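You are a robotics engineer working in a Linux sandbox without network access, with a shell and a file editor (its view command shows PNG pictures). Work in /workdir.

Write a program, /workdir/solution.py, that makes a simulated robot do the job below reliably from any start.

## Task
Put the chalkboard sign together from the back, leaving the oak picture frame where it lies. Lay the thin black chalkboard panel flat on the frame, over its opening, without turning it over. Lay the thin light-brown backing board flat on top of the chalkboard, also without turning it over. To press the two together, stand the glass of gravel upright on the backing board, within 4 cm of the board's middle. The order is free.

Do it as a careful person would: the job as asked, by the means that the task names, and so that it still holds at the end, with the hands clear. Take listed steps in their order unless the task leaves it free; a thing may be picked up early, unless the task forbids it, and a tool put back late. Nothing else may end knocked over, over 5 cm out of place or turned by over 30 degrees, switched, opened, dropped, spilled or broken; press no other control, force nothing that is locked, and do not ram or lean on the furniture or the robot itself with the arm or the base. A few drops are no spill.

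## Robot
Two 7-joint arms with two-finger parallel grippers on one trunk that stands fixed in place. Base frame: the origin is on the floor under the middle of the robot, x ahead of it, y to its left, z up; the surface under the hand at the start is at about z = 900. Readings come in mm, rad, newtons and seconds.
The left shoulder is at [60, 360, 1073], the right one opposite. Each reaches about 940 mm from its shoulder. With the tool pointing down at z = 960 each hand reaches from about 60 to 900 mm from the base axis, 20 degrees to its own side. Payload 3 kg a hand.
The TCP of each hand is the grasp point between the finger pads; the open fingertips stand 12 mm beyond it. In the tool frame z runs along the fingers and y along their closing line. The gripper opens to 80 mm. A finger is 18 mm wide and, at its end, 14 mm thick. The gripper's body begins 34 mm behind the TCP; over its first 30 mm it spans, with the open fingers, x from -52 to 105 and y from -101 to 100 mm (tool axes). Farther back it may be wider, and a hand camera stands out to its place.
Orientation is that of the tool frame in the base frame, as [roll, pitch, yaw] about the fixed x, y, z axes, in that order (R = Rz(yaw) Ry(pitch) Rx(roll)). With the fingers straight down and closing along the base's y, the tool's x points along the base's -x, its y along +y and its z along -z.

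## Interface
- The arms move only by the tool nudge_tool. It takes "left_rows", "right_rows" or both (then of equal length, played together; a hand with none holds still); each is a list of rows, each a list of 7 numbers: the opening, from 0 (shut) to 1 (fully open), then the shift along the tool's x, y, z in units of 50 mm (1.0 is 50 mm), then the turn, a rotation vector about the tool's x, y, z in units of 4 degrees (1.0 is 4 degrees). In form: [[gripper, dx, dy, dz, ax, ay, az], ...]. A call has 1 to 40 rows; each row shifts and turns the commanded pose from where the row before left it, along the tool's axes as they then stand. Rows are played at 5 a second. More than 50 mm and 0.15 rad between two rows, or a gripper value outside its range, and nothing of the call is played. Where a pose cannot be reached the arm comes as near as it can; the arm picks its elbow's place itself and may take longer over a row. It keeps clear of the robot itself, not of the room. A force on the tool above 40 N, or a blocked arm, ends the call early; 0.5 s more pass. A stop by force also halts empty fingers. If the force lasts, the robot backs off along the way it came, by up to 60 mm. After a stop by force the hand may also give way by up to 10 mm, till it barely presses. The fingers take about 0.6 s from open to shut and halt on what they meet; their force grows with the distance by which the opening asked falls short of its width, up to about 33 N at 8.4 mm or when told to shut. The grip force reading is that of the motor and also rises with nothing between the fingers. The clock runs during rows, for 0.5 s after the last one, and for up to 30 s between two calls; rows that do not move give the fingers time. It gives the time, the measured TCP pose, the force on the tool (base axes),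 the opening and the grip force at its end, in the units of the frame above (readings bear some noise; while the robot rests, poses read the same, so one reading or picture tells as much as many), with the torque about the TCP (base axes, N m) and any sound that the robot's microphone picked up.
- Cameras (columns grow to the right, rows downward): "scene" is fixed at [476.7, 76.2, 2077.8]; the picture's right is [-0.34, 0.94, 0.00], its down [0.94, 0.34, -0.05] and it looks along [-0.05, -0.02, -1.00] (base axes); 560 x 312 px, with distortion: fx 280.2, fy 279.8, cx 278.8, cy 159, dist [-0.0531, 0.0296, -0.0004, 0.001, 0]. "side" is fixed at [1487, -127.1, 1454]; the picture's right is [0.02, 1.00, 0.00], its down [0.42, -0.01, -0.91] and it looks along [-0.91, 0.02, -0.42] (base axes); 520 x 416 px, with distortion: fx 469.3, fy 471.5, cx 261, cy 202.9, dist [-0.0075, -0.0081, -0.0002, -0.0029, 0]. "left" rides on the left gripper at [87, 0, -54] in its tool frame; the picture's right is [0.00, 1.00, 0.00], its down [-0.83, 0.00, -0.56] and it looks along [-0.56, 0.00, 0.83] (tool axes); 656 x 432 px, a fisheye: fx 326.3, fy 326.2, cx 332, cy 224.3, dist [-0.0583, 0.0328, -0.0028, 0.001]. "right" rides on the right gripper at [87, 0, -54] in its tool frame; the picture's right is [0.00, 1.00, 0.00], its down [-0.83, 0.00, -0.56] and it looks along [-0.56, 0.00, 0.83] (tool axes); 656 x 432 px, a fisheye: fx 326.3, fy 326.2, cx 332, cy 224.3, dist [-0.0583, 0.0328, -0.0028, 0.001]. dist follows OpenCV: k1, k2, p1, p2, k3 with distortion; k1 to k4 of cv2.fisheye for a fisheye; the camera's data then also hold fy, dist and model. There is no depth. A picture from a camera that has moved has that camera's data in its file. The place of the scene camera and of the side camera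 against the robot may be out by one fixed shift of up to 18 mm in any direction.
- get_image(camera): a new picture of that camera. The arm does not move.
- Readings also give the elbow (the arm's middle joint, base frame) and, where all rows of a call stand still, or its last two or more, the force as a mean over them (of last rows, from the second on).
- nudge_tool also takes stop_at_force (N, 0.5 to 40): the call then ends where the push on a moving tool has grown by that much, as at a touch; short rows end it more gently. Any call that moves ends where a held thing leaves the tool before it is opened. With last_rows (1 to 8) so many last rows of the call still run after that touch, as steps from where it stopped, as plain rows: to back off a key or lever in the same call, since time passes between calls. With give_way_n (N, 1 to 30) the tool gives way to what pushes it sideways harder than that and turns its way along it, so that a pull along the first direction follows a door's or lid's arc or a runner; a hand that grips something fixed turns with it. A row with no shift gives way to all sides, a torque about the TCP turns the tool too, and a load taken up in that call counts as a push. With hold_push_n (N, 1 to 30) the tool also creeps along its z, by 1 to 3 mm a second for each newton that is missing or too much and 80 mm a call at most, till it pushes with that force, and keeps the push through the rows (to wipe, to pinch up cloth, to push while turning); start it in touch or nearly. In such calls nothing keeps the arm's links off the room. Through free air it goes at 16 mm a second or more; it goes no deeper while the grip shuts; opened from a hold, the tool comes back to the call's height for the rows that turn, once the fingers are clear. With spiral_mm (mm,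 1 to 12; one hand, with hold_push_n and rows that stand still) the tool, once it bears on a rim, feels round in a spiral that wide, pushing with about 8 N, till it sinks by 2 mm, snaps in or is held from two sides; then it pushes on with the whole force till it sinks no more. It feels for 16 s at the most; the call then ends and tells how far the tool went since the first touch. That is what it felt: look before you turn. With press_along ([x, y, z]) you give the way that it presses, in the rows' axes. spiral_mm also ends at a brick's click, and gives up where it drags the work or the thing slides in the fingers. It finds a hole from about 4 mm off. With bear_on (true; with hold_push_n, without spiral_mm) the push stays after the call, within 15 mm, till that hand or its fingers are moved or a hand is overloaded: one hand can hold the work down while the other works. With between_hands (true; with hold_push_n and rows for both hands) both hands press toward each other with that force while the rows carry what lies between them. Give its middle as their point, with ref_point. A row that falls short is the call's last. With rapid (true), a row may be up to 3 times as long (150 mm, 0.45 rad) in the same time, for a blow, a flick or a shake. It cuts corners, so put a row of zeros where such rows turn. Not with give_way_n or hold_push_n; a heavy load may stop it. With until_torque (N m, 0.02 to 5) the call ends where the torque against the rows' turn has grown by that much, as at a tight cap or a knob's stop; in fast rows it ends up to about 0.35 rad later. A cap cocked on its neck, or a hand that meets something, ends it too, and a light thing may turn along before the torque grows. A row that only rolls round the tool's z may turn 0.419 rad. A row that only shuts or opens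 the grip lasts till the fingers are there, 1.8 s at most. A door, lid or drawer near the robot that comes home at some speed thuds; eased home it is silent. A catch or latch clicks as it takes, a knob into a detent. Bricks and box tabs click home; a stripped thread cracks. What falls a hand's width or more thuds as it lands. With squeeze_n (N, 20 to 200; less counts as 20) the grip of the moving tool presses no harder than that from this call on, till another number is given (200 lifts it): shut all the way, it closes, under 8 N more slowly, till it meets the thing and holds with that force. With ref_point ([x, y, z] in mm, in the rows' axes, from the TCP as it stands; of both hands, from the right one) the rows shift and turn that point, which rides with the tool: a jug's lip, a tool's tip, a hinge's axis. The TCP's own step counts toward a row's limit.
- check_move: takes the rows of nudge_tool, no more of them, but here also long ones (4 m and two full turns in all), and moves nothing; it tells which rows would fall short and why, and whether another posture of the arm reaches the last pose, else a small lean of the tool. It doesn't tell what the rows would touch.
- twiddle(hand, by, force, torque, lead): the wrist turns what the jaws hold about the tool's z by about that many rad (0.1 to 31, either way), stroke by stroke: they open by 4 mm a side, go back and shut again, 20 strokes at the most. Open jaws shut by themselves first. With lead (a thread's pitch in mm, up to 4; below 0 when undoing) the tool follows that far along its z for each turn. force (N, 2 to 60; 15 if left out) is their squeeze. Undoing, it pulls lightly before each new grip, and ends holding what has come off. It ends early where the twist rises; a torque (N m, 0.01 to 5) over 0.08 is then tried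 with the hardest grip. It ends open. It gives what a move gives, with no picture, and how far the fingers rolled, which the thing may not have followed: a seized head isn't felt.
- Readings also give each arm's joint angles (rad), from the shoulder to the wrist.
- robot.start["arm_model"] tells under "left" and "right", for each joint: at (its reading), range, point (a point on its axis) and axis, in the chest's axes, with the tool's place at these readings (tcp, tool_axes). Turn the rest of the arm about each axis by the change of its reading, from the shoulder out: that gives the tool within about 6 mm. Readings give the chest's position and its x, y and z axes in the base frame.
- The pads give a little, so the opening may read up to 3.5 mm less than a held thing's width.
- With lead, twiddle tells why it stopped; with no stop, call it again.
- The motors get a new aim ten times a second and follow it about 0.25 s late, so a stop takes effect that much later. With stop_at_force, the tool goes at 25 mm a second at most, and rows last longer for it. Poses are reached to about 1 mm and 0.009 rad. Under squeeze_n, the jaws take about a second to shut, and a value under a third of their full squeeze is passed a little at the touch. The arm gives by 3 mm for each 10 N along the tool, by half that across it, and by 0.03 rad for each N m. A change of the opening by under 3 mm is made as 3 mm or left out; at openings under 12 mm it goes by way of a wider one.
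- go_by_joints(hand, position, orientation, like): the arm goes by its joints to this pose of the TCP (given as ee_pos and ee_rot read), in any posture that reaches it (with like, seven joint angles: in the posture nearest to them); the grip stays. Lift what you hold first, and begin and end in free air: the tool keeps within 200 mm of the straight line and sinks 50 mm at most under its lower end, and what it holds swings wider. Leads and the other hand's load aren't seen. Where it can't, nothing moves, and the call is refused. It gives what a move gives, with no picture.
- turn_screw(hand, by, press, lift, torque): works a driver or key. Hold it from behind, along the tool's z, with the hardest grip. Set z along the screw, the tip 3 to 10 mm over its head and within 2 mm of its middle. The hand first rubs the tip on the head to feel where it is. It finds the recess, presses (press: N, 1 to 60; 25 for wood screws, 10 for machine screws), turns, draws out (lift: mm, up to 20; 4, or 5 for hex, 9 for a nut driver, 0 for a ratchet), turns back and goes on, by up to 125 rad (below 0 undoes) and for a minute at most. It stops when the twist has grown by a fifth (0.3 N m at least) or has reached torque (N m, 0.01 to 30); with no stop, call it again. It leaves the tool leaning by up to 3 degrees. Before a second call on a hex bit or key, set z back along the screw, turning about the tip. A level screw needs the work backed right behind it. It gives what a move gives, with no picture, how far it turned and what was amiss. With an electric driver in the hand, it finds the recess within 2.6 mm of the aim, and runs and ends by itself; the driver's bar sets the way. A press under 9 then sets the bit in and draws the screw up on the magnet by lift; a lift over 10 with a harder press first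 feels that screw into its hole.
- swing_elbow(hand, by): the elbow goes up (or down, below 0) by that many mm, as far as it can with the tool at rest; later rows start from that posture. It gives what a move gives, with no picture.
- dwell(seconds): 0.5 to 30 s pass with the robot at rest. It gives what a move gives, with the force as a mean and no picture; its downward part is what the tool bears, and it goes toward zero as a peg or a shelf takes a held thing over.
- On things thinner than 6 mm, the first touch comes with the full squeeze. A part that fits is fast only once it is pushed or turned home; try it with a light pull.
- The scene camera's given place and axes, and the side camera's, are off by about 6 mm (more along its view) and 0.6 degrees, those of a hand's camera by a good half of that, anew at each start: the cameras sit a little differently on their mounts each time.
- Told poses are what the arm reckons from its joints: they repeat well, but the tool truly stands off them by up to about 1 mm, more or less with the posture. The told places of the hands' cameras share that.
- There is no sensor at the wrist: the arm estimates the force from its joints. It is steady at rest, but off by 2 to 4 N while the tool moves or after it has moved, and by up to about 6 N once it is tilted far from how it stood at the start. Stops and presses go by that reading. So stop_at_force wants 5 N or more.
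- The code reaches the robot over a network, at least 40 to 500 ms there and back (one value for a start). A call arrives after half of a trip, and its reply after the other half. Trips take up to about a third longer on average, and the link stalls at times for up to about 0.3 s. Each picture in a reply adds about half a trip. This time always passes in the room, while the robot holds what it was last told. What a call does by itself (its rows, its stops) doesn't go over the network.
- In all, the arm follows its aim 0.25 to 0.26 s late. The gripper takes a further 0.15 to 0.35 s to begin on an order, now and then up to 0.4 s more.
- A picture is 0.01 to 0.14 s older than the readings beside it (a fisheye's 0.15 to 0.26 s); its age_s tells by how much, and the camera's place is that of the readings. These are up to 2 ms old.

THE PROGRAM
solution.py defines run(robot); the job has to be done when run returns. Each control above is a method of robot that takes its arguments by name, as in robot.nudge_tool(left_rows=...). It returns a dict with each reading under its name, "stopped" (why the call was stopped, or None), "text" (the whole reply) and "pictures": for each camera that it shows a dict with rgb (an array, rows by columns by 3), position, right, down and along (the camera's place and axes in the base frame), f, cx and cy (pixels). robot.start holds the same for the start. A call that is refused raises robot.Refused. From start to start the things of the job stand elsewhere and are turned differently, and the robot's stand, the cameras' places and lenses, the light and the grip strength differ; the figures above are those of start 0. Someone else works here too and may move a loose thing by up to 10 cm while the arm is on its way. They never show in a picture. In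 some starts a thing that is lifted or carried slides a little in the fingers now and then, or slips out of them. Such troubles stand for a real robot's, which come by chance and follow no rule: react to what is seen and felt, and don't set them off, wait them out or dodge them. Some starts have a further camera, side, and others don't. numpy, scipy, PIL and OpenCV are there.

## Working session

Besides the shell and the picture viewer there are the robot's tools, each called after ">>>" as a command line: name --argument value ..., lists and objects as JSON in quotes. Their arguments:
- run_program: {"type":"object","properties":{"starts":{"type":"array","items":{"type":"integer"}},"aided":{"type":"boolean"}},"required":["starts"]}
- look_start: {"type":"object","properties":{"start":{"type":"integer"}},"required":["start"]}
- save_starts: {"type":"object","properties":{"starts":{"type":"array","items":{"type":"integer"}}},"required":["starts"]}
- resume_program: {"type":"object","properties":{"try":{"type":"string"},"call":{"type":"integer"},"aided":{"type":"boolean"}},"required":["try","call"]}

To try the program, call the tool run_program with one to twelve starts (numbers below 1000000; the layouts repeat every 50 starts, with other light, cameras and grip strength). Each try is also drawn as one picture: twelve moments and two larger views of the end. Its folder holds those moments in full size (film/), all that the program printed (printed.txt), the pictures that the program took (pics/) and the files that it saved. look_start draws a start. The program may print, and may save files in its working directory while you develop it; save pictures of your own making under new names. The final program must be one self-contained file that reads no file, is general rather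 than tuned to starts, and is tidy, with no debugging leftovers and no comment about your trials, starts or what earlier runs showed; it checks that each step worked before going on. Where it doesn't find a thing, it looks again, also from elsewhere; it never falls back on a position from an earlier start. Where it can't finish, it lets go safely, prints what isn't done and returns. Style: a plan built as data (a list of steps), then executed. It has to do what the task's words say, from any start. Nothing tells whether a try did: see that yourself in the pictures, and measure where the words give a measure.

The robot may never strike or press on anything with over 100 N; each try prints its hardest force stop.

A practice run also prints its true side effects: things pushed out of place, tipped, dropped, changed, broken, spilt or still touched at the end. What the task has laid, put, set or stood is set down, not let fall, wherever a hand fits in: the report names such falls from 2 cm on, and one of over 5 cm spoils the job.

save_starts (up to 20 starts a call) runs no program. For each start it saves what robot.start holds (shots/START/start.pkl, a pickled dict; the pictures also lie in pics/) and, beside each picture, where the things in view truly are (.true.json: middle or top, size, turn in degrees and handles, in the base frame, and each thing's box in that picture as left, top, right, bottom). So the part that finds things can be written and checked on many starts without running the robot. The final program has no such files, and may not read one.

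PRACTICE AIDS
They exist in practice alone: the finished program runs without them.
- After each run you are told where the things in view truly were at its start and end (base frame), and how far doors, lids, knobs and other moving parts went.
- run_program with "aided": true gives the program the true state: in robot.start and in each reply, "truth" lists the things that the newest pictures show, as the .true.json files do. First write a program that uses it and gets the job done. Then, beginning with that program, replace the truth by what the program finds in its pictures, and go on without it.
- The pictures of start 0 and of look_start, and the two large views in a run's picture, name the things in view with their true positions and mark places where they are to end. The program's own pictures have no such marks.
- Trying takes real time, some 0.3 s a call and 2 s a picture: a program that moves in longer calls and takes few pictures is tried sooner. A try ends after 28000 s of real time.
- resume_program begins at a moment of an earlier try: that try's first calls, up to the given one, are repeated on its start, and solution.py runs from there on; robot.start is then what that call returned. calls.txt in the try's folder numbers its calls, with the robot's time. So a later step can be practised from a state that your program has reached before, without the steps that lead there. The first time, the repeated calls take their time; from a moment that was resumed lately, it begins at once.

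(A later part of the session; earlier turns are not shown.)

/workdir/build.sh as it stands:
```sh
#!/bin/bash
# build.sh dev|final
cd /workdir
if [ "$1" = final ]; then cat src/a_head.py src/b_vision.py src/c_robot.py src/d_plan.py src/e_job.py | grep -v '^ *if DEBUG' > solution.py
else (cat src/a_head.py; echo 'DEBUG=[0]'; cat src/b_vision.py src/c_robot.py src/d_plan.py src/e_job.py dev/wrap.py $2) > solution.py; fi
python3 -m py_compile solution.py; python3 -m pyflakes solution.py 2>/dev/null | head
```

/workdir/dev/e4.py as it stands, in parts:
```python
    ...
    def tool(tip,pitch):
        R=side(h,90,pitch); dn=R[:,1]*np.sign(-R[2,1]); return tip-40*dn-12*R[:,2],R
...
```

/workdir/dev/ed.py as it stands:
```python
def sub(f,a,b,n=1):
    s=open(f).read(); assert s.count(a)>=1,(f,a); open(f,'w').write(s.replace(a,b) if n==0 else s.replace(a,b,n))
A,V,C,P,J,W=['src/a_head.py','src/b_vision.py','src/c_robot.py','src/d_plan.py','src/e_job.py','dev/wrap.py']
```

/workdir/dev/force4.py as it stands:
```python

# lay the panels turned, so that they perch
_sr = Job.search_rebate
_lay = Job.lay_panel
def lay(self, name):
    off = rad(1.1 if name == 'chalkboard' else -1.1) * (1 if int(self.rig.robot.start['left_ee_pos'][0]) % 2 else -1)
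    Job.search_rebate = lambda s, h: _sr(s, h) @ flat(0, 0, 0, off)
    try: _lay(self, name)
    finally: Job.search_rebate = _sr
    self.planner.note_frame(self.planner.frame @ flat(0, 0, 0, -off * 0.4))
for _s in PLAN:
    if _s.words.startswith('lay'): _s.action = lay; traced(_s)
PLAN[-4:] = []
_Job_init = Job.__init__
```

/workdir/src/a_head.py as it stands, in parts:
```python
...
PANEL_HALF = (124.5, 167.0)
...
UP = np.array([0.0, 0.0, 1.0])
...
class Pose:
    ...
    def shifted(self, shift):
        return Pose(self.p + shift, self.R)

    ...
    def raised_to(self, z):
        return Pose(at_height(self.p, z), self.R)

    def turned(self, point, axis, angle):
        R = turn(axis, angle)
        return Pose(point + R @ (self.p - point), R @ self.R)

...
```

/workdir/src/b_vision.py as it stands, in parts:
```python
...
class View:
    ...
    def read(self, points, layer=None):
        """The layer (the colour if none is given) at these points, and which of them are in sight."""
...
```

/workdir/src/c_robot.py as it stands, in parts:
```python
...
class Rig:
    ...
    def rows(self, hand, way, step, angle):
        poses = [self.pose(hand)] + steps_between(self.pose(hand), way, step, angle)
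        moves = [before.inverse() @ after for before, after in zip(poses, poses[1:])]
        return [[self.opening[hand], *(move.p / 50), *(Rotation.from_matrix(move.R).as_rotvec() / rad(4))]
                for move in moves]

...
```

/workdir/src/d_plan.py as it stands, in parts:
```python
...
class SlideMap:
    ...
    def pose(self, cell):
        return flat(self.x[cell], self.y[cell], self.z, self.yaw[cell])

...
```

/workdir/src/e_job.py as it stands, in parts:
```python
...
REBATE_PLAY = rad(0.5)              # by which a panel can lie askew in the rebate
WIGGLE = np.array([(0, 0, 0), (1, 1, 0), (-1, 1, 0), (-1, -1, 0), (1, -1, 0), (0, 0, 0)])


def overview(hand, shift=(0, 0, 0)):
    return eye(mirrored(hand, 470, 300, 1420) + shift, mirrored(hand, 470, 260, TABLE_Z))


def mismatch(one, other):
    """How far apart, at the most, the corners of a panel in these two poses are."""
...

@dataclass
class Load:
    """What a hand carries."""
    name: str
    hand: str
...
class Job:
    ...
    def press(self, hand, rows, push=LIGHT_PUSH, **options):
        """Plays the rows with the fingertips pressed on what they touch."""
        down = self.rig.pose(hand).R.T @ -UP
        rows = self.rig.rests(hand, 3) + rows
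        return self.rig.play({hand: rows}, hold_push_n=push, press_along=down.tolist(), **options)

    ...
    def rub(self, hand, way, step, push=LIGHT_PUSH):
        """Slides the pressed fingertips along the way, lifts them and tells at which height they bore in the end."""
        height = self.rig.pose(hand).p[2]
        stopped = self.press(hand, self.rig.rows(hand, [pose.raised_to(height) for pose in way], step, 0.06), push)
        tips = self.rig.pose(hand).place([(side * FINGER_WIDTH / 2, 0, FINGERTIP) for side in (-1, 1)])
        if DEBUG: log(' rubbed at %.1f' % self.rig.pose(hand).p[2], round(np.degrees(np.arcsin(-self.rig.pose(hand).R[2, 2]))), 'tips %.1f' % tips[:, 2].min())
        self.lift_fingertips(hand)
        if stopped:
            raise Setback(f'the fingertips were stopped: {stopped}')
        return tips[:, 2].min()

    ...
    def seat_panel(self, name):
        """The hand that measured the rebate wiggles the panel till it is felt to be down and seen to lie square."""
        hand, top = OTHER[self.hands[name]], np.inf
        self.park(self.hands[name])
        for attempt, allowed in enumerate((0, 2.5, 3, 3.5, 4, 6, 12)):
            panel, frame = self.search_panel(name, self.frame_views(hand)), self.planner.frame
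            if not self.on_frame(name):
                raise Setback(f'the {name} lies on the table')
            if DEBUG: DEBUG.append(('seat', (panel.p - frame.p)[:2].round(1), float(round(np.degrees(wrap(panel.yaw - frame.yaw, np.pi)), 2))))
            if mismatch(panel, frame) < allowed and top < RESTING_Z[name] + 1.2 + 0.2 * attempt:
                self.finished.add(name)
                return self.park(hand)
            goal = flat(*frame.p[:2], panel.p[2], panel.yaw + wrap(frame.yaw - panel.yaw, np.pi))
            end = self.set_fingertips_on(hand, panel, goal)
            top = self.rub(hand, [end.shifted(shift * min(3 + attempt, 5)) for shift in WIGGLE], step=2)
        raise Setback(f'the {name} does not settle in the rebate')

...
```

>>> run_program --starts '[33,83,80,81,82,84]' --aided true

```text
start 33: the program ran to its end; ended at 373 s after 193 calls; force stops 0; side effects: none; picture: runs/034_start33/film.png
truly, at the start (base frame, mm): chalkboard panel middle [370.0, 410.0, 901.0], turned 0.0 degrees; oak picture frame middle [430.0, 0.0, 921.0], turned 0.0 degrees; backing board middle [370.0, -400.0, 901.0], turned 180.0 degrees; glass of gravel middle [671.0, -150.0, 950.0], turned 57.0 degrees; cotton rag middle [567.0, -472.0, 907.0], its own corners [[523.0, -385.0, 907.0], [532.0, -588.0, 909.0], [644.0, -560.0, 901.0], [593.0, -358.0, 901.0]], 44% lying open; cordless glue gun middle [693.0, 292.0, 1025.0], turned -14.0 degrees; glue gun trigger middle [671.0, 298.0, 1038.0], slid to -0.0 (shut 0.0, open 14.0); battery pack middle [646.0, 304.0, 923.0], turned -14.0 degrees; lettering sheet middle [755.0, -462.0, 900.0], its own corners [[619.0, -350.0, 900.0], [612.0, -565.0, 900.0], [891.0, -575.0, 900.0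], [898.0, -359.0, 900.0]], 100% lying open; chalk marker middle [589.0, -670.0, 908.0], turned 2.0 degrees; masking tape middle [500.0, -695.0, 912.0], turned -70.0 degrees
truly, at the end (base frame, mm): chalkboard panel middle [430.0, 0.0, 938.0], turned 0.0 degrees; oak picture frame middle [430.0, 0.0, 921.0], turned 0.0 degrees; backing board middle [430.0, 1.0, 940.0], turned 180.0 degrees; glass of gravel middle [671.0, -150.0, 950.0], turned 57.0 degrees; cordless glue gun middle [693.0, 292.0, 1025.0], turned -14.0 degrees; glue gun trigger middle [671.0, 298.0, 1038.0], slid to -0.0 (shut 0.0, open 14.0); battery pack middle [646.0, 304.0, 923.0], turned -14.0 degrees
truly, parts that move: glue gun trigger slides from 0 (shut) to 14 (open) mm: -0 at the start, -0 to -0 on the way, -0 at the end; glue gun switch slides from 0 (shut) to 11 (open) mm: 11 at the start, 11 to 11 on the way, 11 at the end
The sign is put together and the glass stands on it.

start 83: the program ran to its end; ended at 483 s after 229 calls; force stops 0; side effects: none; picture: runs/034_start83/film.png
truly, at the start (base frame, mm): chalkboard panel middle [370.0, 410.0, 901.0], turned 0.0 degrees; oak picture frame middle [430.0, 0.0, 921.0], turned 0.0 degrees; backing board middle [370.0, -400.0, 901.0], turned 180.0 degrees; glass of gravel middle [671.0, -150.0, 950.0], turned 57.0 degrees; cordless glue gun middle [693.0, 292.0, 1025.0], turned -14.0 degrees; glue gun trigger middle [671.0, 298.0, 1038.0], slid to -0.0 (shut 0.0, open 14.0); cotton rag middle [567.0, -472.0, 907.0], its own corners [[523.0, -385.0, 907.0], [532.0, -588.0, 909.0], [644.0, -560.0, 901.0], [593.0, -358.0, 901.0]], 44% lying open; battery pack middle [646.0, 304.0, 923.0], turned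 -14.0 degrees; masking tape middle [500.0, -695.0, 912.0], turned -70.0 degrees; chalk marker middle [589.0, -670.0, 908.0], turned 2.0 degrees; lettering sheet middle [755.0, -462.0, 900.0], its own corners [[619.0, -350.0, 900.0], [612.0, -565.0, 900.0], [891.0, -575.0, 900.0], [898.0, -359.0, 900.0]], 100% lying open
truly, at the end (base frame, mm): chalkboard panel middle [431.0, 2.0, 938.0], turned 0.0 degrees; oak picture frame middle [430.0, 0.0, 921.0], turned 0.0 degrees; backing board middle [430.0, 2.0, 940.0], turned 180.0 degrees; glass of gravel middle [671.0, -150.0, 950.0], turned 57.0 degrees; cordless glue gun middle [693.0, 292.0, 1025.0], turned -14.0 degrees; glue gun trigger middle [671.0, 298.0, 1038.0], slid to -0.0 (shut 0.0, open 14.0); battery pack middle [646.0, 304.0, 923.0], turned -14.0 degrees
truly, parts that move: glue gun trigger slides from 0 (shut) to 14 (open) mm: -0 at the start, -0 to -0 on the way, -0 at the end; glue gun switch slides from 0 (shut) to 11 (open) mm: 11 at the start, 11 to 11 on the way, 11 at the end
Could not pick up the backing board: the backing board does not sit in the fingers as it was gripped
The sign is put together and the glass stands on it.

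start 80: the program ran to its end; ended at 436 s after 183 calls; force stops 0; side effects: none; picture: runs/034_start80/film.png
truly, at the start (base frame, mm): chalkboard panel middle [437.0, 329.0, 901.0], turned -93.0 degrees; oak picture frame middle [596.0, -46.0, 921.0], turned 179.0 degrees; backing board middle [420.0, -450.0, 901.0], turned -180.0 degrees; glass of gravel middle [945.0, -146.0, 950.0], turned 3.0 degrees; cordless glue gun middle [743.0, 243.0, 1025.0], turned -14.0 degrees; glue gun trigger middle [721.0, 248.0, 1038.0], slid to -0.0 (shut 0.0, open 14.0); cotton rag middle [617.0, -522.0, 907.0], its own corners [[573.0, -435.0, 907.0], [582.0, -638.0, 909.0], [694.0, -610.0, 901.0], [643.0, -408.0, 901.0]], 44% lying open; battery pack middle [696.0, 254.0, 923.0], turned -14.0 degrees; lettering sheet middle [805.0, -512.0, 900.0], its own corners [[669.0, -399.0, 900.0], [662.0, -615.0, 900.0], [941.0, -624.0, 900.0], [948.0, -409.0, 900.0]], 100% lying open
truly, at the end (base frame, mm): chalkboard panel middle [596.0, -45.0, 938.0], turned 179.0 degrees; oak picture frame middle [596.0, -46.0, 921.0], turned 179.0 degrees; backing board middle [596.0, -45.0, 940.0], turned 179.0 degrees; glass of gravel middle [945.0, -146.0, 950.0], turned 3.0 degrees; cordless glue gun middle [743.0, 243.0, 1025.0], turned -14.0 degrees; glue gun trigger middle [721.0, 248.0, 1038.0], slid to -0.0 (shut 0.0, open 14.0); battery pack middle [696.0, 254.0, 923.0], turned -14.0 degrees
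truly, parts that move: glue gun trigger slides from 0 (shut) to 14 (open) mm: -0 at the start, -0 to -0 on the way, -0 at the end; glue gun switch slides from 0 (shut) to 11 (open) mm: 11 at the start, 11 to 11 on the way, 11 at the end; staple gun lever turns from 0 (shut) to 25 (open) degrees: -0 at the start, -0 to -0 on the way, -0 at the end
The sign is put together and the glass stands on it.

start 81: the program ran to its end; ended at 383 s after 191 calls; force stops 0; side effects: none; picture: runs/034_start81/film.png
truly, at the start (base frame, mm): chalkboard panel middle [470.0, 392.0, 901.0], turned 177.0 degrees; oak picture frame middle [530.0, -50.0, 921.0], turned 0.0 degrees; backing board middle [470.0, -450.0, 901.0], turned -180.0 degrees; glass of gravel middle [768.0, -226.0, 950.0], turned -69.0 degrees; cotton rag middle [667.0, -522.0, 907.0], its own corners [[623.0, -435.0, 907.0], [632.0, -638.0, 909.0], [744.0, -610.0, 901.0], [693.0, -408.0, 901.0]], 44% lying open; masking tape middle [600.0, -745.0, 912.0], turned -70.0 degrees
truly, at the end (base frame, mm): chalkboard panel middle [531.0, -50.0, 938.0], turned -180.0 degrees; oak picture frame middle [530.0, -51.0, 921.0], turned 0.0 degrees; backing board middle [531.0, -49.0, 940.0], turned -180.0 degrees; glass of gravel middle [768.0, -226.0, 950.0], turned -69.0 degrees; cordless glue gun middle [793.0, 243.0, 1025.0], turned -14.0 degrees; glue gun trigger middle [771.0, 248.0, 1038.0], slid to -0.0 (shut 0.0, open 14.0)
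truly, parts that move: glue gun trigger slides from 0 (shut) to 14 (open) mm: -0 at the start, -0 to -0 on the way, -0 at the end; glue gun switch slides from 0 (shut) to 11 (open) mm: 11 at the start, 11 to 11 on the way, 11 at the end
The sign is put together and the glass stands on it.

start 82: the program ran to its end; ended at 375 s after 184 calls; force stops 0; side effects: none; picture: runs/034_start82/film.png
truly, at the start (base frame, mm): chalkboard panel middle [493.0, 473.0, 901.0], turned 1.0 degrees; oak picture frame middle [530.0, 0.0, 921.0], turned 0.0 degrees; backing board middle [470.0, -400.0, 901.0], turned 180.0 degrees; glass of gravel middle [794.0, 150.0, 950.0], turned -69.0 degrees; cordless glue gun middle [793.0, 292.0, 1025.0], turned -14.0 degrees; glue gun trigger middle [771.0, 298.0, 1038.0], slid to -0.0 (shut 0.0, open 14.0); battery pack middle [746.0, 304.0, 923.0], turned -14.0 degrees; cotton rag middle [667.0, -472.0, 907.0], its own corners [[623.0, -385.0, 907.0], [632.0, -588.0, 909.0], [744.0, -560.0, 901.0], [693.0, -358.0, 901.0]], 44% lying open; small foam pumpkin middle [830.0, 522.0, 921.0], turned -90.0 degrees; lettering sheet middle [855.0, -462.0, 900.0], its own corners [[719.0, -350.0, 900.0], [712.0, -565.0, 900.0], [991.0, -575.0, 900.0], [998.0, -359.0, 900.0]], 100% lying open; acorn middle [695.0, 612.0, 911.0], turned -171.0 degrees; small foam pumpkin middle [770.0, 600.0, 922.0], turned -60.0 degrees; acorn middle [654.0, 637.0, 911.0], turned -31.0 degrees; acorn middle [851.0, 572.0, 911.0], turned -149.0 degrees; staple gun lever middle [982.0, -346.0, 911.0], turned to -0.0 degrees (shut 0.0, open 25.0); acorn middle [756.0, 655.0, 911.0], turned -79.0 degrees
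truly, at the end (base frame, mm): chalkboard panel middle [531.0, -1.0, 938.0], turned 0.0 degrees; oak picture frame middle [530.0, -1.0, 921.0], turned 0.0 degrees; backing board middle [531.0, 0.0, 940.0], turned 180.0 degrees; glass of gravel middle [794.0, 150.0, 950.0], turned -69.0 degrees; cordless glue gun middle [793.0, 292.0, 1025.0], turned -14.0 degrees; glue gun trigger middle [771.0, 298.0, 1038.0], slid to -0.0 (shut 0.0, open 14.0)
truly, parts that move: glue gun trigger slides from 0 (shut) to 14 (open) mm: -0 at the start, -0 to -0 on the way, -0 at the end; staple gun lever turns from 0 (shut) to 25 (open) degrees: -0 at the start, -0 to -0 on the way, -0 at the end; glue gun switch slides from 0 (shut) to 11 (open) mm: 11 at the start, 11 to 11 on the way, 11 at the end
The sign is put together and the glass stands on it.

start 84: the program ran to its end; ended at 465 s after 198 calls; force stops 0; side effects: none; picture: runs/034_start84/film.png
truly, at the start (base frame, mm): chalkboard panel middle [420.0, 460.0, 901.0], turned 0.0 degrees; oak picture frame middle [480.0, 50.0, 921.0], turned 0.0 degrees; backing board middle [420.0, -350.0, 901.0], turned 180.0 degrees; glass of gravel middle [779.0, 187.0, 950.0], turned 75.0 degrees; cordless glue gun middle [743.0, 342.0, 1025.0], turned -14.0 degrees; glue gun trigger middle [721.0, 348.0, 1038.0], slid to -0.0 (shut 0.0, open 14.0); cotton rag middle [617.0, -422.0, 907.0], its own corners [[573.0, -335.0, 907.0], [582.0, -538.0, 909.0], [694.0, -510.0, 901.0], [643.0, -308.0, 901.0]], 44% lying open; battery pack middle [696.0, 354.0, 923.0], turned -14.0 degrees; lettering sheet middle [805.0, -412.0, 900.0], its own corners [[669.0, -300.0, 900.0], [662.0, -515.0,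 900.0], [941.0, -525.0, 900.0], [948.0, -309.0, 900.0]], 100% lying open; staple gun lever middle [932.0, -296.0, 911.0], turned to -0.0 degrees (shut 0.0, open 25.0)
truly, at the end (base frame, mm): chalkboard panel middle [481.0, 49.0, 938.0], turned 0.0 degrees; oak picture frame middle [480.0, 49.0, 921.0], turned 0.0 degrees; backing board middle [480.0, 51.0, 940.0], turned -180.0 degrees; glass of gravel middle [779.0, 187.0, 950.0], turned 75.0 degrees; cordless glue gun middle [743.0, 342.0, 1025.0], turned -14.0 degrees; glue gun trigger middle [721.0, 348.0, 1038.0], slid to -0.0 (shut 0.0, open 14.0); battery pack middle [696.0, 354.0, 923.0], turned -14.0 degrees
truly, parts that move: glue gun trigger slides from 0 (shut) to 14 (open) mm: -0 at the start, -0 to -0 on the way, -0 at the end; staple gun lever turns from 0 (shut) to 25 (open) degrees: -0 at the start, -0 to -0 on the way, -0 at the end; glue gun switch slides from 0 (shut) to 11 (open) mm: 11 at the start, 11 to 11 on the way, 11 at the end
The sign is put together and the glass stands on it.
```

```bash
cd /workdir; for f in runs/034*/log.txt; do echo $f; awk '/seat the/{p=1} p{print} /seated|SETBACK/{p=0}' $f | cut -c1-120; done
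```

```text
runs/034_start33/log.txt
 88  150 seat the chalkboard in the rebate
 92  157  panel [430.4   0.5] 0.8 err [ 0.4 -0.5] -0.2 | z 943.0 tilt 0
 94  164  touch 20.4 w 80.0 ('seat', array([1. , 1.2]), 0.09)
 95  169  rubbed at 959.1 65 tips 944.4
 99  174  panel [430.1   0.2] 0.6 err [ 0.1 -0.8] -0.4 | z 943.0 tilt 0
101  181  touch 20.3 w 80.0 ('seat', array([0.6, 0.8]), -0.14)
102  187  rubbed at 956.7 65 tips 942.0
106  192  panel [432.5  -0. ] 0.4 err [ 0.5 -0. ] 0.4 | z 941.0 tilt 1
108  198  touch 17.8 w 80.0 ('seat', array([3.1, 0.6]), -0.32)
109  205  rubbed at 954.2 65 tips 939.5
113  210  panel [431.1   0.3] 0.2 err [0.1 0.3] 0.2 | z 938.0 tilt 0
115  217  touch 15.3 w 80.0 ('seat', array([1.6, 0.9]), -0.52)
116  223  rubbed at 954.1 65 tips 939.4
120  229  panel [430.    0.4] 0.2 err [0.  0.4] 0.2 | z 938.0 tilt 0
121  232  seated ('seat', array([0.5, 1.1]), -0.52) err [-0.5 -0.7] 0.7 | z 938.0 tilt 0
174  330 seat the backing board in the rebate
178  336  panel [429.8   0.8] -0.2 err [-1.2  0.8] -0.2 | z 940.0 tilt 0
180  343  touch 15.2 w 80.0 ('seat', array([ 0.4, -1.7]), 0.42)
181  348  rubbed at 956.1 65 tips 941.4
185  353  panel [429.7   1.8] 0.1 err [-0.3  0.8] 0.1 | z 940.0 tilt 0
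187  360  touch 15.3 w 80.0 ('seat', array([ 0.3, -0.6]), 0.69)
188  365  rubbed at 956.1 65 tips 941.4
192  370  panel [429.5   1.8] 0.0 err [-0.5  0.8] 0.0 | z 940.0 tilt 0
193  373  seated ('seat', array([ 0.1, -0.7]), 0.63) err [-0.6  1.5] -0.6 | z 940.0 tilt 0
runs/034_start80/log.txt
 82  199 seat the chalkboard in the rebate
 86  206  panel [597.1 -44.1] -0.1 err [0.1 0.9] -0.1 | z 943.0 tilt 0
 88  213  touch 20.3 w 79.5 ('seat', array([0.7, 1.2]), 0.09)
 89  219  rubbed at 959.3 65 tips 944.6
 93  224  panel [597.4 -43.9] -0.2 err [0.4 1.1] -0.2 | z 943.0 tilt 0
 95  232  touch 20.5 w 79.5 ('seat', array([1. , 1.4]), 0.02)
 96  238  rubbed at 959.4 65 tips 944.7
100  243  panel [597.  -44.3] -0.3 err [1.  0.7] -0.3 | z 943.0 tilt 0
102  250  touch 20.4 w 79.5 ('seat', array([0.6, 0.9]), -0.08)
103  257  rubbed at 954.5 65 tips 939.8
107  263  panel [597.5 -43.8] -0.8 err [1.5 1.2] 0.2 | z 938.0 tilt 0
109  270  touch 15.5 w 79.5 ('seat', array([1.1, 1.5]), -0.59)
110  278  rubbed at 954.4 65 tips 939.7
114  283  panel [597.  -43.7] -0.7 err [1.  1.3] 0.3 | z 938.0 tilt 0
115  287  seated ('seat', array([0.6, 1.6]), -0.42) err [ 0.4 -0.3] 0.8 | z 938.0 tilt 0
170  405 seat the backing board in the rebate
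174  412  panel [597.5 -49.2] -2.2 err [ 0.5 -2.2] -0.2 | z 943.0 tilt 0
177  421  touch 18.0 w 79.7 ('seat', array([ 0.9, -3.5]), -0.59)
178  426  rubbed at 956.4 65 tips 941.7
182  432  panel [596.6 -46.4] -1.2 err [ 0.6 -1.4] -0.2 | z 940.0 tilt 0
183  436  seated ('seat', array([ 0. , -0.7]), 0.39) err [ 0.5 -0.7] -0.6 | z 940.0 tilt 0
runs/034_start81/log.txt
 79  137 seat the chalkboard in the rebate
 83  143  panel [532.9 -49.5] 0.5 err [ 0.9 -0.5] 0.5 | z 941.0 tilt 1
 85  149  touch 17.6 w 79.8 ('seat', array([ 2.6, -0.2]), -0.3)
 86  155  rubbed at 954.0 65 tips 939.3
 90  160  panel [531.7 -48.9] 0.5 err [0.7 1.1] 0.5 | z 938.0 tilt 0
 92  166  touch 15.1 w 79.8 ('seat', array([1.4, 0.4]), -0.29)
 93  172  rubbed at 953.9 65 tips 939.2
 97  177  panel [531.8 -48.8] 0.4 err [0.8 1.2] 0.4 | z 938.0 tilt 0
 98  180  seated ('seat', array([1.5, 0.5]), -0.38) err [-0.7  0.7] 0.8 | z 938.0 tilt 0
151  281 seat the backing board in the rebate
155  287  panel [531.8 -52.9] -1.2 err [-0.2  0.1] -0.2 | z 943.0 tilt 0
157  294  touch 17.9 w 80.1 ('seat', array([ 0.5, -3.5]), -0.37)
158  299  rubbed at 956.0 65 tips 941.3
162  304  panel [530.5 -48.1] -0.0 err [0.5 0.9] -0.0 | z 940.0 tilt 0
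164  311  touch 15.2 w 80.1 ('seat', array([-0.8,  1.3]), 0.82)
165  317  rubbed at 956.0 65 tips 941.3
169  322  panel [530.2 -48. ] -0.0 err [0.2 1. ] -0.0 | z 940.0 tilt 0
171  329  touch 15.1 w 80.1 ('seat', array([-1.1,  1.4]), 0.8)
172  336  rubbed at 955.9 66 tips 941.3
176  342  panel [530.6 -48.3] -0.1 err [-0.4  0.7] -0.1 | z 940.0 tilt 0
178  348  touch 15.1 w 80.1 ('seat', array([-0.7,  1.1]), 0.77)
179  355  rubbed at 956.1 65 tips 941.4
183  361  panel [531.  -48.1] -0.1 err [0.  0.9] -0.1 | z 940.0 tilt 0
185  367  touch 15.2 w 80.1 ('seat', array([-0.3,  1.3]), 0.77)
186  374  rubbed at 956.0 65 tips 941.3
190  380  panel [530.7 -48.3] -0.1 err [-0.3  0.7] -0.1 | z 940.0 tilt 0
191  383  seated ('seat', array([-0.6,  1.1]), 0.79) err [ 0.3 -0.4] -0.8 | z 940.0 tilt 0
runs/034_start82/log.txt
 79  151 seat the chalkboard in the rebate
 83  157  panel [527.6  -0.2] -0.5 err [-1.4 -0.2] 0.5 | z 941.0 tilt 1
 85  164  touch 17.9 w 79.7 ('seat', array([-0.8,  0. ]), 0.1)
 86  169  rubbed at 954.5 65 tips 939.8
 90  174  panel [529.8  -0.7] -0.4 err [-1.2  0.3] -0.4 | z 938.0 tilt 0
 91  177  seated ('seat', array([ 1.4, -0.4]), 0.21) err [-2.6  0.7] -0.6 | z 938.0 tilt 0
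144  276 seat the backing board in the rebate
148  282  panel [531.   -3.2] 1.0 err [ 0.  -1.2] 0.0 | z 943.0 tilt 0
150  289  touch 18.1 w 79.9 ('seat', array([ 0.5, -1.9]), 0.48)
151  294  rubbed at 956.3 65 tips 941.6
155  299  panel [530.8   0.3] -0.2 err [-0.2 -0.7] -0.2 | z 940.0 tilt 0
157  306  touch 15.5 w 79.9 ('seat', array([0.2, 1.6]), -0.73)
158  312  rubbed at 956.4 65 tips 941.7
162  316  panel [530.2   0.5] -0.2 err [-0.8 -0.5] -0.2 | z 940.0 tilt 0
164  323  touch 15.3 w 79.9 ('seat', array([-0.3,  1.8]), -0.72)
165  330  rubbed at 956.5 65 tips 941.8
169  335  panel [530.4   0.5] -0.2 err [-0.6 -0.5] -0.2 | z 940.0 tilt 0
171  341  touch 15.6 w 79.9 ('seat', array([-0.1,  1.8]), -0.71)
172  348  rubbed at 956.6 65 tips 941.9
176  353  panel [530.1   0.2] -0.1 err [-0.9 -0.8] -0.1 | z 940.0 tilt 0
178  360  touch 15.4 w 79.9 ('seat', array([-0.4,  1.5]), -0.7)
179  366  rubbed at 956.4 65 tips 941.7
183  371  panel [530.8  -0.1] -0.1 err [-0.2 -0.1] -0.1 | z 940.0 tilt 0
184  375  seated ('seat', array([0.3, 1.2]), -0.69) err [-0.5 -1.3] 0.6 | z 940.0 tilt 0
runs/034_start83/log.txt
 79  146 seat the chalkboard in the rebate
 83  153  panel [432.1   0.5] 0.3 err [0.1 0.5] 0.3 | z 941.0 tilt 1
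 85  160  touch 17.8 w 80.0 ('seat', array([2.8, 0.1]), -0.38)
 86  165  rubbed at 954.1 65 tips 939.4
 90  170  panel [430.9   1.2] 0.2 err [-0.1  1.2] 0.2 | z 938.0 tilt 0
 92  177  touch 15.4 w 80.0 ('seat', array([1.6, 0.8]), -0.52)
 93  183  rubbed at 954.3 65 tips 939.6
 97  188  panel [431.    0.8] 0.0 err [0.  0.8] 0.0 | z 938.0 tilt 0
 99  195  touch 15.1 w 80.0 ('seat', array([1.8, 0.4]), -0.67)
100  202  rubbed at 954.2 65 tips 939.5
104  207  panel [430.8   0.4] -0.1 err [-0.2  0.4] -0.1 | z 938.0 tilt 0
106  214  touch 15.4 w 80.0 ('seat', array([ 1.5, -0. ]), -0.78)
107  221  rubbed at 954.1 65 tips 939.4
111  226  panel [430.5   1.4] -0.0 err [-0.5  0.4] -0.0 | z 938.0 tilt 0
113  233  touch 15.5 w 80.0 ('seat', array([1.3, 1. ]), -0.72)
114  240  rubbed at 954.3 65 tips 939.6
118  245  panel [430.4   1.5] -0.0 err [-0.6  0.5] -0.0 | z 938.0 tilt 0
119  248  seated ('seat', array([1.1, 1.1]), -0.7) err [-1.7 -0.6] 0.7 | z 938.0 tilt 0
196  401 seat the backing board in the rebate
200  408  panel [434.6  -0.7] -0.6 err [ 2.6 -0.7] 0.4 | z 942.0 tilt 1
202  414  touch 16.9 w 80.0 ('seat', array([ 1.6, -2.5]), 0.02)
203  420  rubbed at 956.0 65 tips 941.3
207  425  panel [432.3  -0.1] 0.1 err [ 1.3 -0.1] 0.1 | z 940.0 tilt 0
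209  432  touch 15.2 w 80.0 ('seat', array([-0.7, -1.9]), 0.72)
210  438  rubbed at 956.0 65 tips 941.3
214  443  panel [431.6   1.5] 0.1 err [ 1.6 -0.5] 0.1 | z 940.0 tilt 0
216  450  touch 15.3 w 80.0 ('seat', array([-1.5, -0.3]), 0.69)
217  457  rubbed at 956.2 65 tips 941.5
221  461  panel [431.9   1.5] 0.1 err [ 1.9 -0.5] 0.1 | z 940.0 tilt 0
223  468  touch 15.2 w 80.0 ('seat', array([-1.1, -0.3]), 0.71)
224  475  rubbed at 956.3 65 tips 941.6
228  480  panel [432.1   1.4] 0.1 err [ 2.1 -0.6] 0.1 | z 940.0 tilt 0
229  483  seated ('seat', array([-0.9, -0.4]), 0.7) err [ 3.  -0.2] -0.6 | z 940.0 tilt 0
runs/034_start84/log.txt
 78  171 seat the chalkboard in the rebate
 82  178  panel [480.1  51.9] -0.0 err [0.1 0.9] -0.0 | z 938.0 tilt 0
 84  186  touch 15.2 w 79.9 ('seat', array([-0.6,  1.1]), 0.51)
 85  191  rubbed at 954.2 65 tips 939.5
 89  197  panel [482.  52.] -0.1 err [2. 1.] -0.1 | z 938.0 tilt 0
 91  204  touch 15.3 w 79.9 ('seat', array([1.3, 1.2]), 0.5)
 92  211  rubbed at 954.2 65 tips 939.5
 96  216  panel [482.5  51.8] -0.1 err [1.5 1.8] -0.1 | z 938.0 tilt 0
 98  224  touch 15.2 w 79.9 ('seat', array([1.8, 1. ]), 0.47)
 99  231  rubbed at 954.2 65 tips 939.5
103  237  panel [482.7  51.6] -0.1 err [1.7 1.6] -0.1 | z 938.0 tilt 0
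105  245  touch 15.2 w 79.9 ('seat', array([2. , 0.8]), 0.47)
106  252  rubbed at 954.1 65 tips 939.4
110  257  panel [481.5  51.1] -0.1 err [1.5 1.1] -0.1 | z 938.0 tilt 0
111  261  seated ('seat', array([0.9, 0.3]), 0.46) err [0.7 0.8] -0.6 | z 938.0 tilt 0
172  395 seat the backing board in the rebate
176  402  panel [481.2  47.6] 0.8 err [ 0.2 -0.4] -0.2 | z 942.0 tilt 1
178  410  touch 17.3 w 79.9 ('seat', array([ 0.8, -2.3]), 0.18)
179  415  rubbed at 956.1 65 tips 941.4
183  421  panel [481.2  49.8] -0.1 err [ 0.2 -0.2] -0.1 | z 940.0 tilt 0
185  428  touch 15.4 w 79.9 ('seat', array([ 0.8, -0.1]), -0.65)
186  434  rubbed at 956.2 65 tips 941.5
190  440  panel [480.2  50.9] -0.0 err [ 0.2 -0.1] -0.0 | z 940.0 tilt 0
192  448  touch 15.0 w 79.9 ('seat', array([-0.2,  1. ]), -0.63)
193  455  rubbed at 955.9 65 tips 941.2
197  461  panel [480.2  51. ] -0.0 err [ 0.2 -0. ] -0.0 | z 940.0 tilt 0
198  464  seated ('seat', array([-0.2,  1.1]), -0.62) err [ 0.4 -1.1] 0.6 | z 940.0 tilt 0
```

```bash
cd /workdir; python3 - <<'E'
exec(open('dev/ed.py').read())
sub(J,'''WIGGLE = np.array([(0, 0, 0), (1, 1, 0), (-1, 1, 0), (-1, -1, 0), (1, -1, 0), (0, 0, 0)])
''','''
''')
sub(J,'''

@dataclass
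class Load:''','''

def wiggle(tool, size):
    """A twist to either side and a round, each of which moves the edges of a pressed panel by about that much."""
    twists = [tool.turned(tool.p, UP, sign * size / PANEL_HALF[0]) for sign in (0, 1, -1, 0)]
    return twists + [tool.shifted((x * size, y * size, 0)) for x, y in ((1, 1), (-1, 1), (-1, -1), (1, -1), (0, 0))]


@dataclass
class Load:''')
sub(J,'''[end.shifted(shift * min(3 + attempt, 5)) for shift in WIGGLE], step=2)''','''wiggle(end, min(3 + attempt, 5)), step=2)''')
sub(J,'''        stopped = self.press(hand, self.rig.rows(hand, [pose.raised_to(height) for pose in way], step, 0.06), push)
''','''        rows = self.rig.rows(hand, [pose.raised_to(height) for pose in way], step, step / PANEL_HALF[0])
        stopped = self.press(hand, rows, push)
''')
sub(J,'''rebate



def overview''','''rebate


def overview''')
E
sed -n 1,30p src/e_job.py; ./build.sh dev dev/force4.py; awk 'length>120 && !/if DEBUG/' src/*.py
```

```text
# ---------------------------------------------------------------- the job

PANELS = ('chalkboard', 'backing board')
ON_TABLE_Z = TABLE_Z + PANEL_THICK
LIGHT_PUSH, DRAG_PUSH = 6, 10       # newtons
REBATE_PLAY = rad(0.5)              # by which a panel can lie askew in the rebate


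def overview(hand, shift=(0, 0, 0)):
    return eye(mirrored(hand, 470, 300, 1420) + shift, mirrored(hand, 470, 260, TABLE_Z))


def mismatch(one, other):
    """How far apart, at the most, the corners of a panel in these two poses are."""
    return np.linalg.norm((one.p - other.p)[:2]) + np.hypot(*PANEL_HALF) * abs(wrap(one.yaw - other.yaw, np.pi))


def wiggle(tool, size):
    """A twist to either side and a round, each of which moves the edges of a pressed panel by about that much."""
    twists = [tool.turned(tool.p, UP, sign * size / PANEL_HALF[0]) for sign in (0, 1, -1, 0)]
    return twists + [tool.shifted((x * size, y * size, 0)) for x, y in ((1, 1), (-1, 1), (-1, -1), (1, -1), (0, 0))]


@dataclass
class Load:
    """What a hand carries."""
    name: str
    hand: str
    hold: Pose              # the tool's pose in the thing's axes
```

>>> run_program --starts '[33,80,85,86,87,88]' --aided true

```text
start 33: the program ran to its end; ended at 363 s after 188 calls; force stops 0; side effects: none; picture: runs/035_start33/film.png
truly, at the start (base frame, mm): chalkboard panel middle [370.0, 410.0, 901.0], turned 0.0 degrees; oak picture frame middle [430.0, 0.0, 921.0], turned 0.0 degrees; backing board middle [370.0, -400.0, 901.0], turned 180.0 degrees; glass of gravel middle [671.0, -150.0, 950.0], turned 57.0 degrees; cotton rag middle [567.0, -472.0, 907.0], its own corners [[523.0, -385.0, 907.0], [532.0, -588.0, 909.0], [644.0, -560.0, 901.0], [593.0, -358.0, 901.0]], 44% lying open; cordless glue gun middle [693.0, 292.0, 1025.0], turned -14.0 degrees; glue gun trigger middle [671.0, 298.0, 1038.0], slid to -0.0 (shut 0.0, open 14.0); battery pack middle [646.0, 304.0, 923.0], turned -14.0 degrees; lettering sheet middle [755.0, -462.0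, 900.0], its own corners [[619.0, -350.0, 900.0], [612.0, -565.0, 900.0], [891.0, -575.0, 900.0], [898.0, -359.0, 900.0]], 100% lying open; chalk marker middle [589.0, -670.0, 908.0], turned 2.0 degrees; masking tape middle [500.0, -695.0, 912.0], turned -70.0 degrees
truly, at the end (base frame, mm): chalkboard panel middle [431.0, -1.0, 938.0], turned 0.0 degrees; oak picture frame middle [430.0, 0.0, 921.0], turned 0.0 degrees; backing board middle [431.0, 1.0, 940.0], turned -180.0 degrees; glass of gravel middle [671.0, -150.0, 950.0], turned 57.0 degrees; cordless glue gun middle [693.0, 292.0, 1025.0], turned -14.0 degrees; glue gun trigger middle [671.0, 298.0, 1038.0], slid to -0.0 (shut 0.0, open 14.0); battery pack middle [646.0, 304.0, 923.0], turned -14.0 degrees
truly, parts that move: glue gun trigger slides from 0 (shut) to 14 (open) mm: -0 at the start, -0 to -0 on the way, -0 at the end; glue gun switch slides from 0 (shut) to 11 (open) mm: 11 at the start, 11 to 11 on the way, 11 at the end
The sign is put together and the glass stands on it.

start 80: the program ran to its end; ended at 374 s after 159 calls; force stops 0; side effects: none; picture: runs/035_start80/film.png
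truly, at the start (base frame, mm): chalkboard panel middle [437.0, 329.0, 901.0], turned -93.0 degrees; oak picture frame middle [596.0, -46.0, 921.0], turned 179.0 degrees; backing board middle [420.0, -450.0, 901.0], turned -180.0 degrees; glass of gravel middle [945.0, -146.0, 950.0], turned 3.0 degrees; cordless glue gun middle [743.0, 243.0, 1025.0], turned -14.0 degrees; glue gun trigger middle [721.0, 248.0, 1038.0], slid to -0.0 (shut 0.0, open 14.0); cotton rag middle [617.0, -522.0, 907.0], its own corners [[573.0, -435.0, 907.0], [582.0, -638.0, 909.0], [694.0, -610.0, 901.0], [643.0, -408.0, 901.0]], 44% lying open; battery pack middle [696.0, 254.0, 923.0], turned -14.0 degrees; lettering sheet middle [805.0, -512.0, 900.0], its own corners [[669.0, -399.0, 900.0], [662.0, -615.0, 900.0], [941.0, -624.0, 900.0], [948.0, -409.0, 900.0]], 100% lying open
truly, at the end (base frame, mm): chalkboard panel middle [596.0, -46.0, 938.0], turned 179.0 degrees; oak picture frame middle [596.0, -47.0, 921.0], turned 179.0 degrees; backing board middle [596.0, -46.0, 940.0], turned 179.0 degrees; glass of gravel middle [945.0, -146.0, 950.0], turned 3.0 degrees; cordless glue gun middle [743.0, 243.0, 1025.0], turned -14.0 degrees; glue gun trigger middle [721.0, 248.0, 1038.0], slid to -0.0 (shut 0.0, open 14.0); battery pack middle [696.0, 254.0, 923.0], turned -14.0 degrees
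truly, parts that move: glue gun trigger slides from 0 (shut) to 14 (open) mm: -0 at the start, -0 to -0 on the way, -0 at the end; glue gun switch slides from 0 (shut) to 11 (open) mm: 11 at the start, 11 to 11 on the way, 11 at the end; staple gun lever turns from 0 (shut) to 25 (open) degrees: -0 at the start, -0 to -0 on the way, -0 at the end
The sign is put together and the glass stands on it.

start 85: the program ran to its end; ended at 458 s after 201 calls; force stops 0; side effects: none; picture: runs/035_start85/film.png
truly, at the start (base frame, mm): chalkboard panel middle [428.0, 301.0, 901.0], turned -172.0 degrees; oak picture frame middle [480.0, -100.0, 921.0], turned 0.0 degrees; backing board middle [420.0, -500.0, 901.0], turned -180.0 degrees; glass of gravel middle [895.0, -40.0, 950.0], turned -156.0 degrees; glue gun switch middle [704.0, 229.0, 1088.0], slid to 11.0 (shut 0.0, open 11.0); cordless glue gun middle [743.0, 193.0, 1025.0], turned -14.0 degrees; glue gun trigger middle [721.0, 198.0, 1038.0], slid to -0.0 (shut 0.0, open 14.0); cotton rag middle [617.0, -572.0, 907.0], its own corners [[573.0, -485.0, 907.0], [582.0, -688.0, 909.0], [694.0, -660.0, 901.0], [643.0, -458.0, 901.0]], 44% lying open; battery pack middle [696.0, 204.0, 923.0], turned -14.0 degrees; lettering sheet middle [805.0, -562.0, 900.0], its own corners [[669.0, -449.0, 900.0], [662.0, -665.0, 900.0], [941.0, -674.0, 900.0], [948.0, -459.0, 900.0]], 100% lying open
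truly, at the end (base frame, mm): chalkboard panel middle [480.0, -99.0, 938.0], turned -180.0 degrees; oak picture frame middle [480.0, -100.0, 921.0], turned 0.0 degrees; backing board middle [480.0, -98.0, 940.0], turned -180.0 degrees; glass of gravel middle [895.0, -40.0, 950.0], turned -156.0 degrees; glue gun switch middle [704.0, 229.0, 1088.0], slid to 11.0 (shut 0.0, open 11.0); cordless glue gun middle [743.0, 193.0, 1025.0], turned -14.0 degrees; glue gun trigger middle [721.0, 198.0, 1038.0], slid to -0.0 (shut 0.0, open 14.0)
truly, parts that move: glue gun switch slides from 0 (shut) to 11 (open) mm: 11 at the start, 11 to 11 on the way, 11 at the end; glue gun trigger slides from 0 (shut) to 14 (open) mm: -0 at the start, -0 to -0 on the way, -0 at the end
The sign is put together and the glass stands on it.

start 86: the program ran to its end; ended at 366 s after 189 calls; force stops 0; side effects: none; picture: runs/035_start86/film.png
truly, at the start (base frame, mm): chalkboard panel middle [420.0, 360.0, 901.0], turned 0.0 degrees; oak picture frame middle [480.0, -50.0, 921.0], turned 0.0 degrees; backing board middle [420.0, -450.0, 901.0], turned 180.0 degrees; glass of gravel middle [780.0, -208.0, 950.0], turned -168.0 degrees; cordless glue gun middle [743.0, 242.0, 1025.0], turned -14.0 degrees; glue gun trigger middle [721.0, 248.0, 1038.0], slid to -0.0 (shut 0.0, open 14.0); cotton rag middle [617.0, -522.0, 907.0], its own corners [[573.0, -435.0, 907.0], [582.0, -638.0, 909.0], [694.0, -610.0, 901.0], [643.0, -408.0, 901.0]], 44% lying open; battery pack middle [696.0, 254.0, 923.0], turned -14.0 degrees
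truly, at the end (base frame, mm): chalkboard panel middle [481.0, -51.0, 938.0], turned 0.0 degrees; oak picture frame middle [480.0, -51.0, 921.0], turned 0.0 degrees; backing board middle [480.0, -49.0, 940.0], turned 180.0 degrees; glass of gravel middle [780.0, -208.0, 950.0], turned -168.0 degrees; cordless glue gun middle [743.0, 242.0, 1025.0], turned -14.0 degrees; glue gun trigger middle [721.0, 248.0, 1038.0], slid to -0.0 (shut 0.0, open 14.0); battery pack middle [696.0, 254.0, 923.0], turned -14.0 degrees
truly, parts that move: glue gun trigger slides from 0 (shut) to 14 (open) mm: -0 at the start, -0 to -0 on the way, -0 at the end; glue gun switch slides from 0 (shut) to 11 (open) mm: 11 at the start, 11 to 11 on the way, 11 at the end
The sign is put together and the glass stands on it.

start 87: the program ran to its end; ended at 415 s after 195 calls; force stops 0; side effects: none; picture: runs/035_start87/film.png
truly, at the start (base frame, mm): chalkboard panel middle [375.0, 460.0, 901.0], turned -177.0 degrees; oak picture frame middle [476.0, -25.0, 921.0], turned -92.0 degrees; backing board middle [370.0, -400.0, 901.0], turned -180.0 degrees; glass of gravel middle [635.0, -264.0, 950.0], turned 11.0 degrees; cotton rag middle [567.0, -472.0, 907.0], its own corners [[523.0, -385.0, 907.0], [532.0, -588.0, 909.0], [644.0, -560.0, 901.0], [593.0, -358.0, 901.0]], 44% lying open; cordless glue gun middle [693.0, 293.0, 1025.0], turned -14.0 degrees; glue gun trigger middle [671.0, 298.0, 1038.0], slid to -0.0 (shut 0.0, open 14.0); lettering sheet middle [755.0, -462.0, 900.0], its own corners [[619.0, -349.0, 900.0], [612.0, -565.0, 900.0], [891.0, -574.0, 900.0], [898.0, -359.0, 900.0]], 100% lying open; glue gun switch middle [654.0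, 329.0, 1088.0], slid to 11.0 (shut 0.0, open 11.0); chalk marker middle [589.0, -670.0, 908.0], turned 2.0 degrees; battery pack middle [646.0, 304.0, 923.0], turned -14.0 degrees; masking tape middle [500.0, -695.0, 912.0], turned -70.0 degrees; pencil middle [615.0, -685.0, 904.0], turned 86.0 degrees; silk dahlia middle [694.0, -690.0, 921.0], turned -70.0 degrees; staple gun lever middle [882.0, -346.0, 911.0], turned to -0.0 degrees (shut 0.0, open 25.0); marker cap middle [593.0, -723.0, 909.0], turned 2.0 degrees
truly, at the end (base frame, mm): chalkboard panel middle [476.0, -26.0, 938.0], turned 88.0 degrees; oak picture frame middle [476.0, -25.0, 921.0], turned -92.0 degrees; backing board middle [476.0, -24.0, 940.0], turned -92.0 degrees; glass of gravel middle [635.0, -264.0, 950.0], turned 11.0 degrees; glue gun switch middle [654.0, 329.0, 1088.0], slid to 11.0 (shut 0.0, open 11.0); cordless glue gun middle [693.0, 293.0, 1025.0], turned -14.0 degrees; glue gun trigger middle [671.0, 298.0, 1038.0], slid to -0.0 (shut 0.0, open 14.0); battery pack middle [646.0, 304.0, 923.0], turned -14.0 degrees
truly, parts that move: glue gun trigger slides from 0 (shut) to 14 (open) mm: -0 at the start, -0 to -0 on the way, -0 at the end; glue gun switch slides from 0 (shut) to 11 (open) mm: 11 at the start, 11 to 11 on the way, 11 at the end; staple gun lever turns from 0 (shut) to 25 (open) degrees: -0 at the start, -0 to -0 on the way, -0 at the end
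Could not slide the chalkboard to the table's edge: the chalkboard is not seen where it was
The sign is put together and the glass stands on it.

start 88: the program ran to its end; ended at 374 s after 172 calls; force stops 0; side effects: none; picture: runs/035_start88/film.png
truly, at the start (base frame, mm): chalkboard panel middle [420.0, 410.0, 901.0], turned 0.0 degrees; oak picture frame middle [438.0, -3.0, 921.0], turned -176.0 degrees; backing board middle [420.0, -400.0, 901.0], turned -180.0 degrees; glass of gravel middle [802.0, -232.0, 950.0], turned -136.0 degrees; cordless glue gun middle [743.0, 293.0, 1025.0], turned -14.0 degrees; glue gun trigger middle [721.0, 298.0, 1038.0], slid to -0.0 (shut 0.0, open 14.0); cotton rag middle [617.0, -472.0, 907.0], its own corners [[573.0, -385.0, 907.0], [582.0, -588.0, 909.0], [694.0, -560.0, 901.0], [643.0, -358.0, 901.0]], 44% lying open; battery pack middle [696.0, 304.0, 923.0], turned -14.0 degrees; lettering sheet middle [805.0, -462.0, 900.0], its own corners [[669.0, -349.0, 900.0], [662.0, -565.0, 900.0], [941.0, -574.0, 900.0], [948.0, -359.0, 900.0]], 100% lying open; chalk marker middle [639.0, -670.0, 908.0], turned 2.0 degrees; masking tape middle [550.0, -695.0, 912.0], turned -70.0 degrees; pencil middle [665.0, -685.0, 904.0], turned 86.0 degrees; staple gun lever middle [932.0, -346.0, 911.0], turned to -0.0 degrees (shut 0.0, open 25.0); silk dahlia middle [744.0, -690.0, 921.0], turned -70.0 degrees; marker cap middle [643.0, -723.0, 909.0], turned 2.0 degrees
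truly, at the end (base frame, mm): chalkboard panel middle [438.0, -3.0, 938.0], turned 5.0 degrees; oak picture frame middle [438.0, -3.0, 921.0], turned -176.0 degrees; backing board middle [439.0, -2.0, 940.0], turned -176.0 degrees; glass of gravel middle [802.0, -232.0, 950.0], turned -136.0 degrees; cordless glue gun middle [743.0, 293.0, 1025.0], turned -14.0 degrees; glue gun trigger middle [721.0, 298.0, 1038.0], slid to -0.0 (shut 0.0, open 14.0); battery pack middle [696.0, 304.0, 923.0], turned -14.0 degrees
truly, parts that move: glue gun trigger slides from 0 (shut) to 14 (open) mm: -0 at the start, -0 to -0 on the way, -0 at the end; staple gun lever turns from 0 (shut) to 25 (open) degrees: -0 at the start, -0 to -0 on the way, -0 at the end; glue gun switch slides from 0 (shut) to 11 (open) mm: 11 at the start, 11 to 11 on the way, 11 at the end
The sign is put together and the glass stands on it.
```

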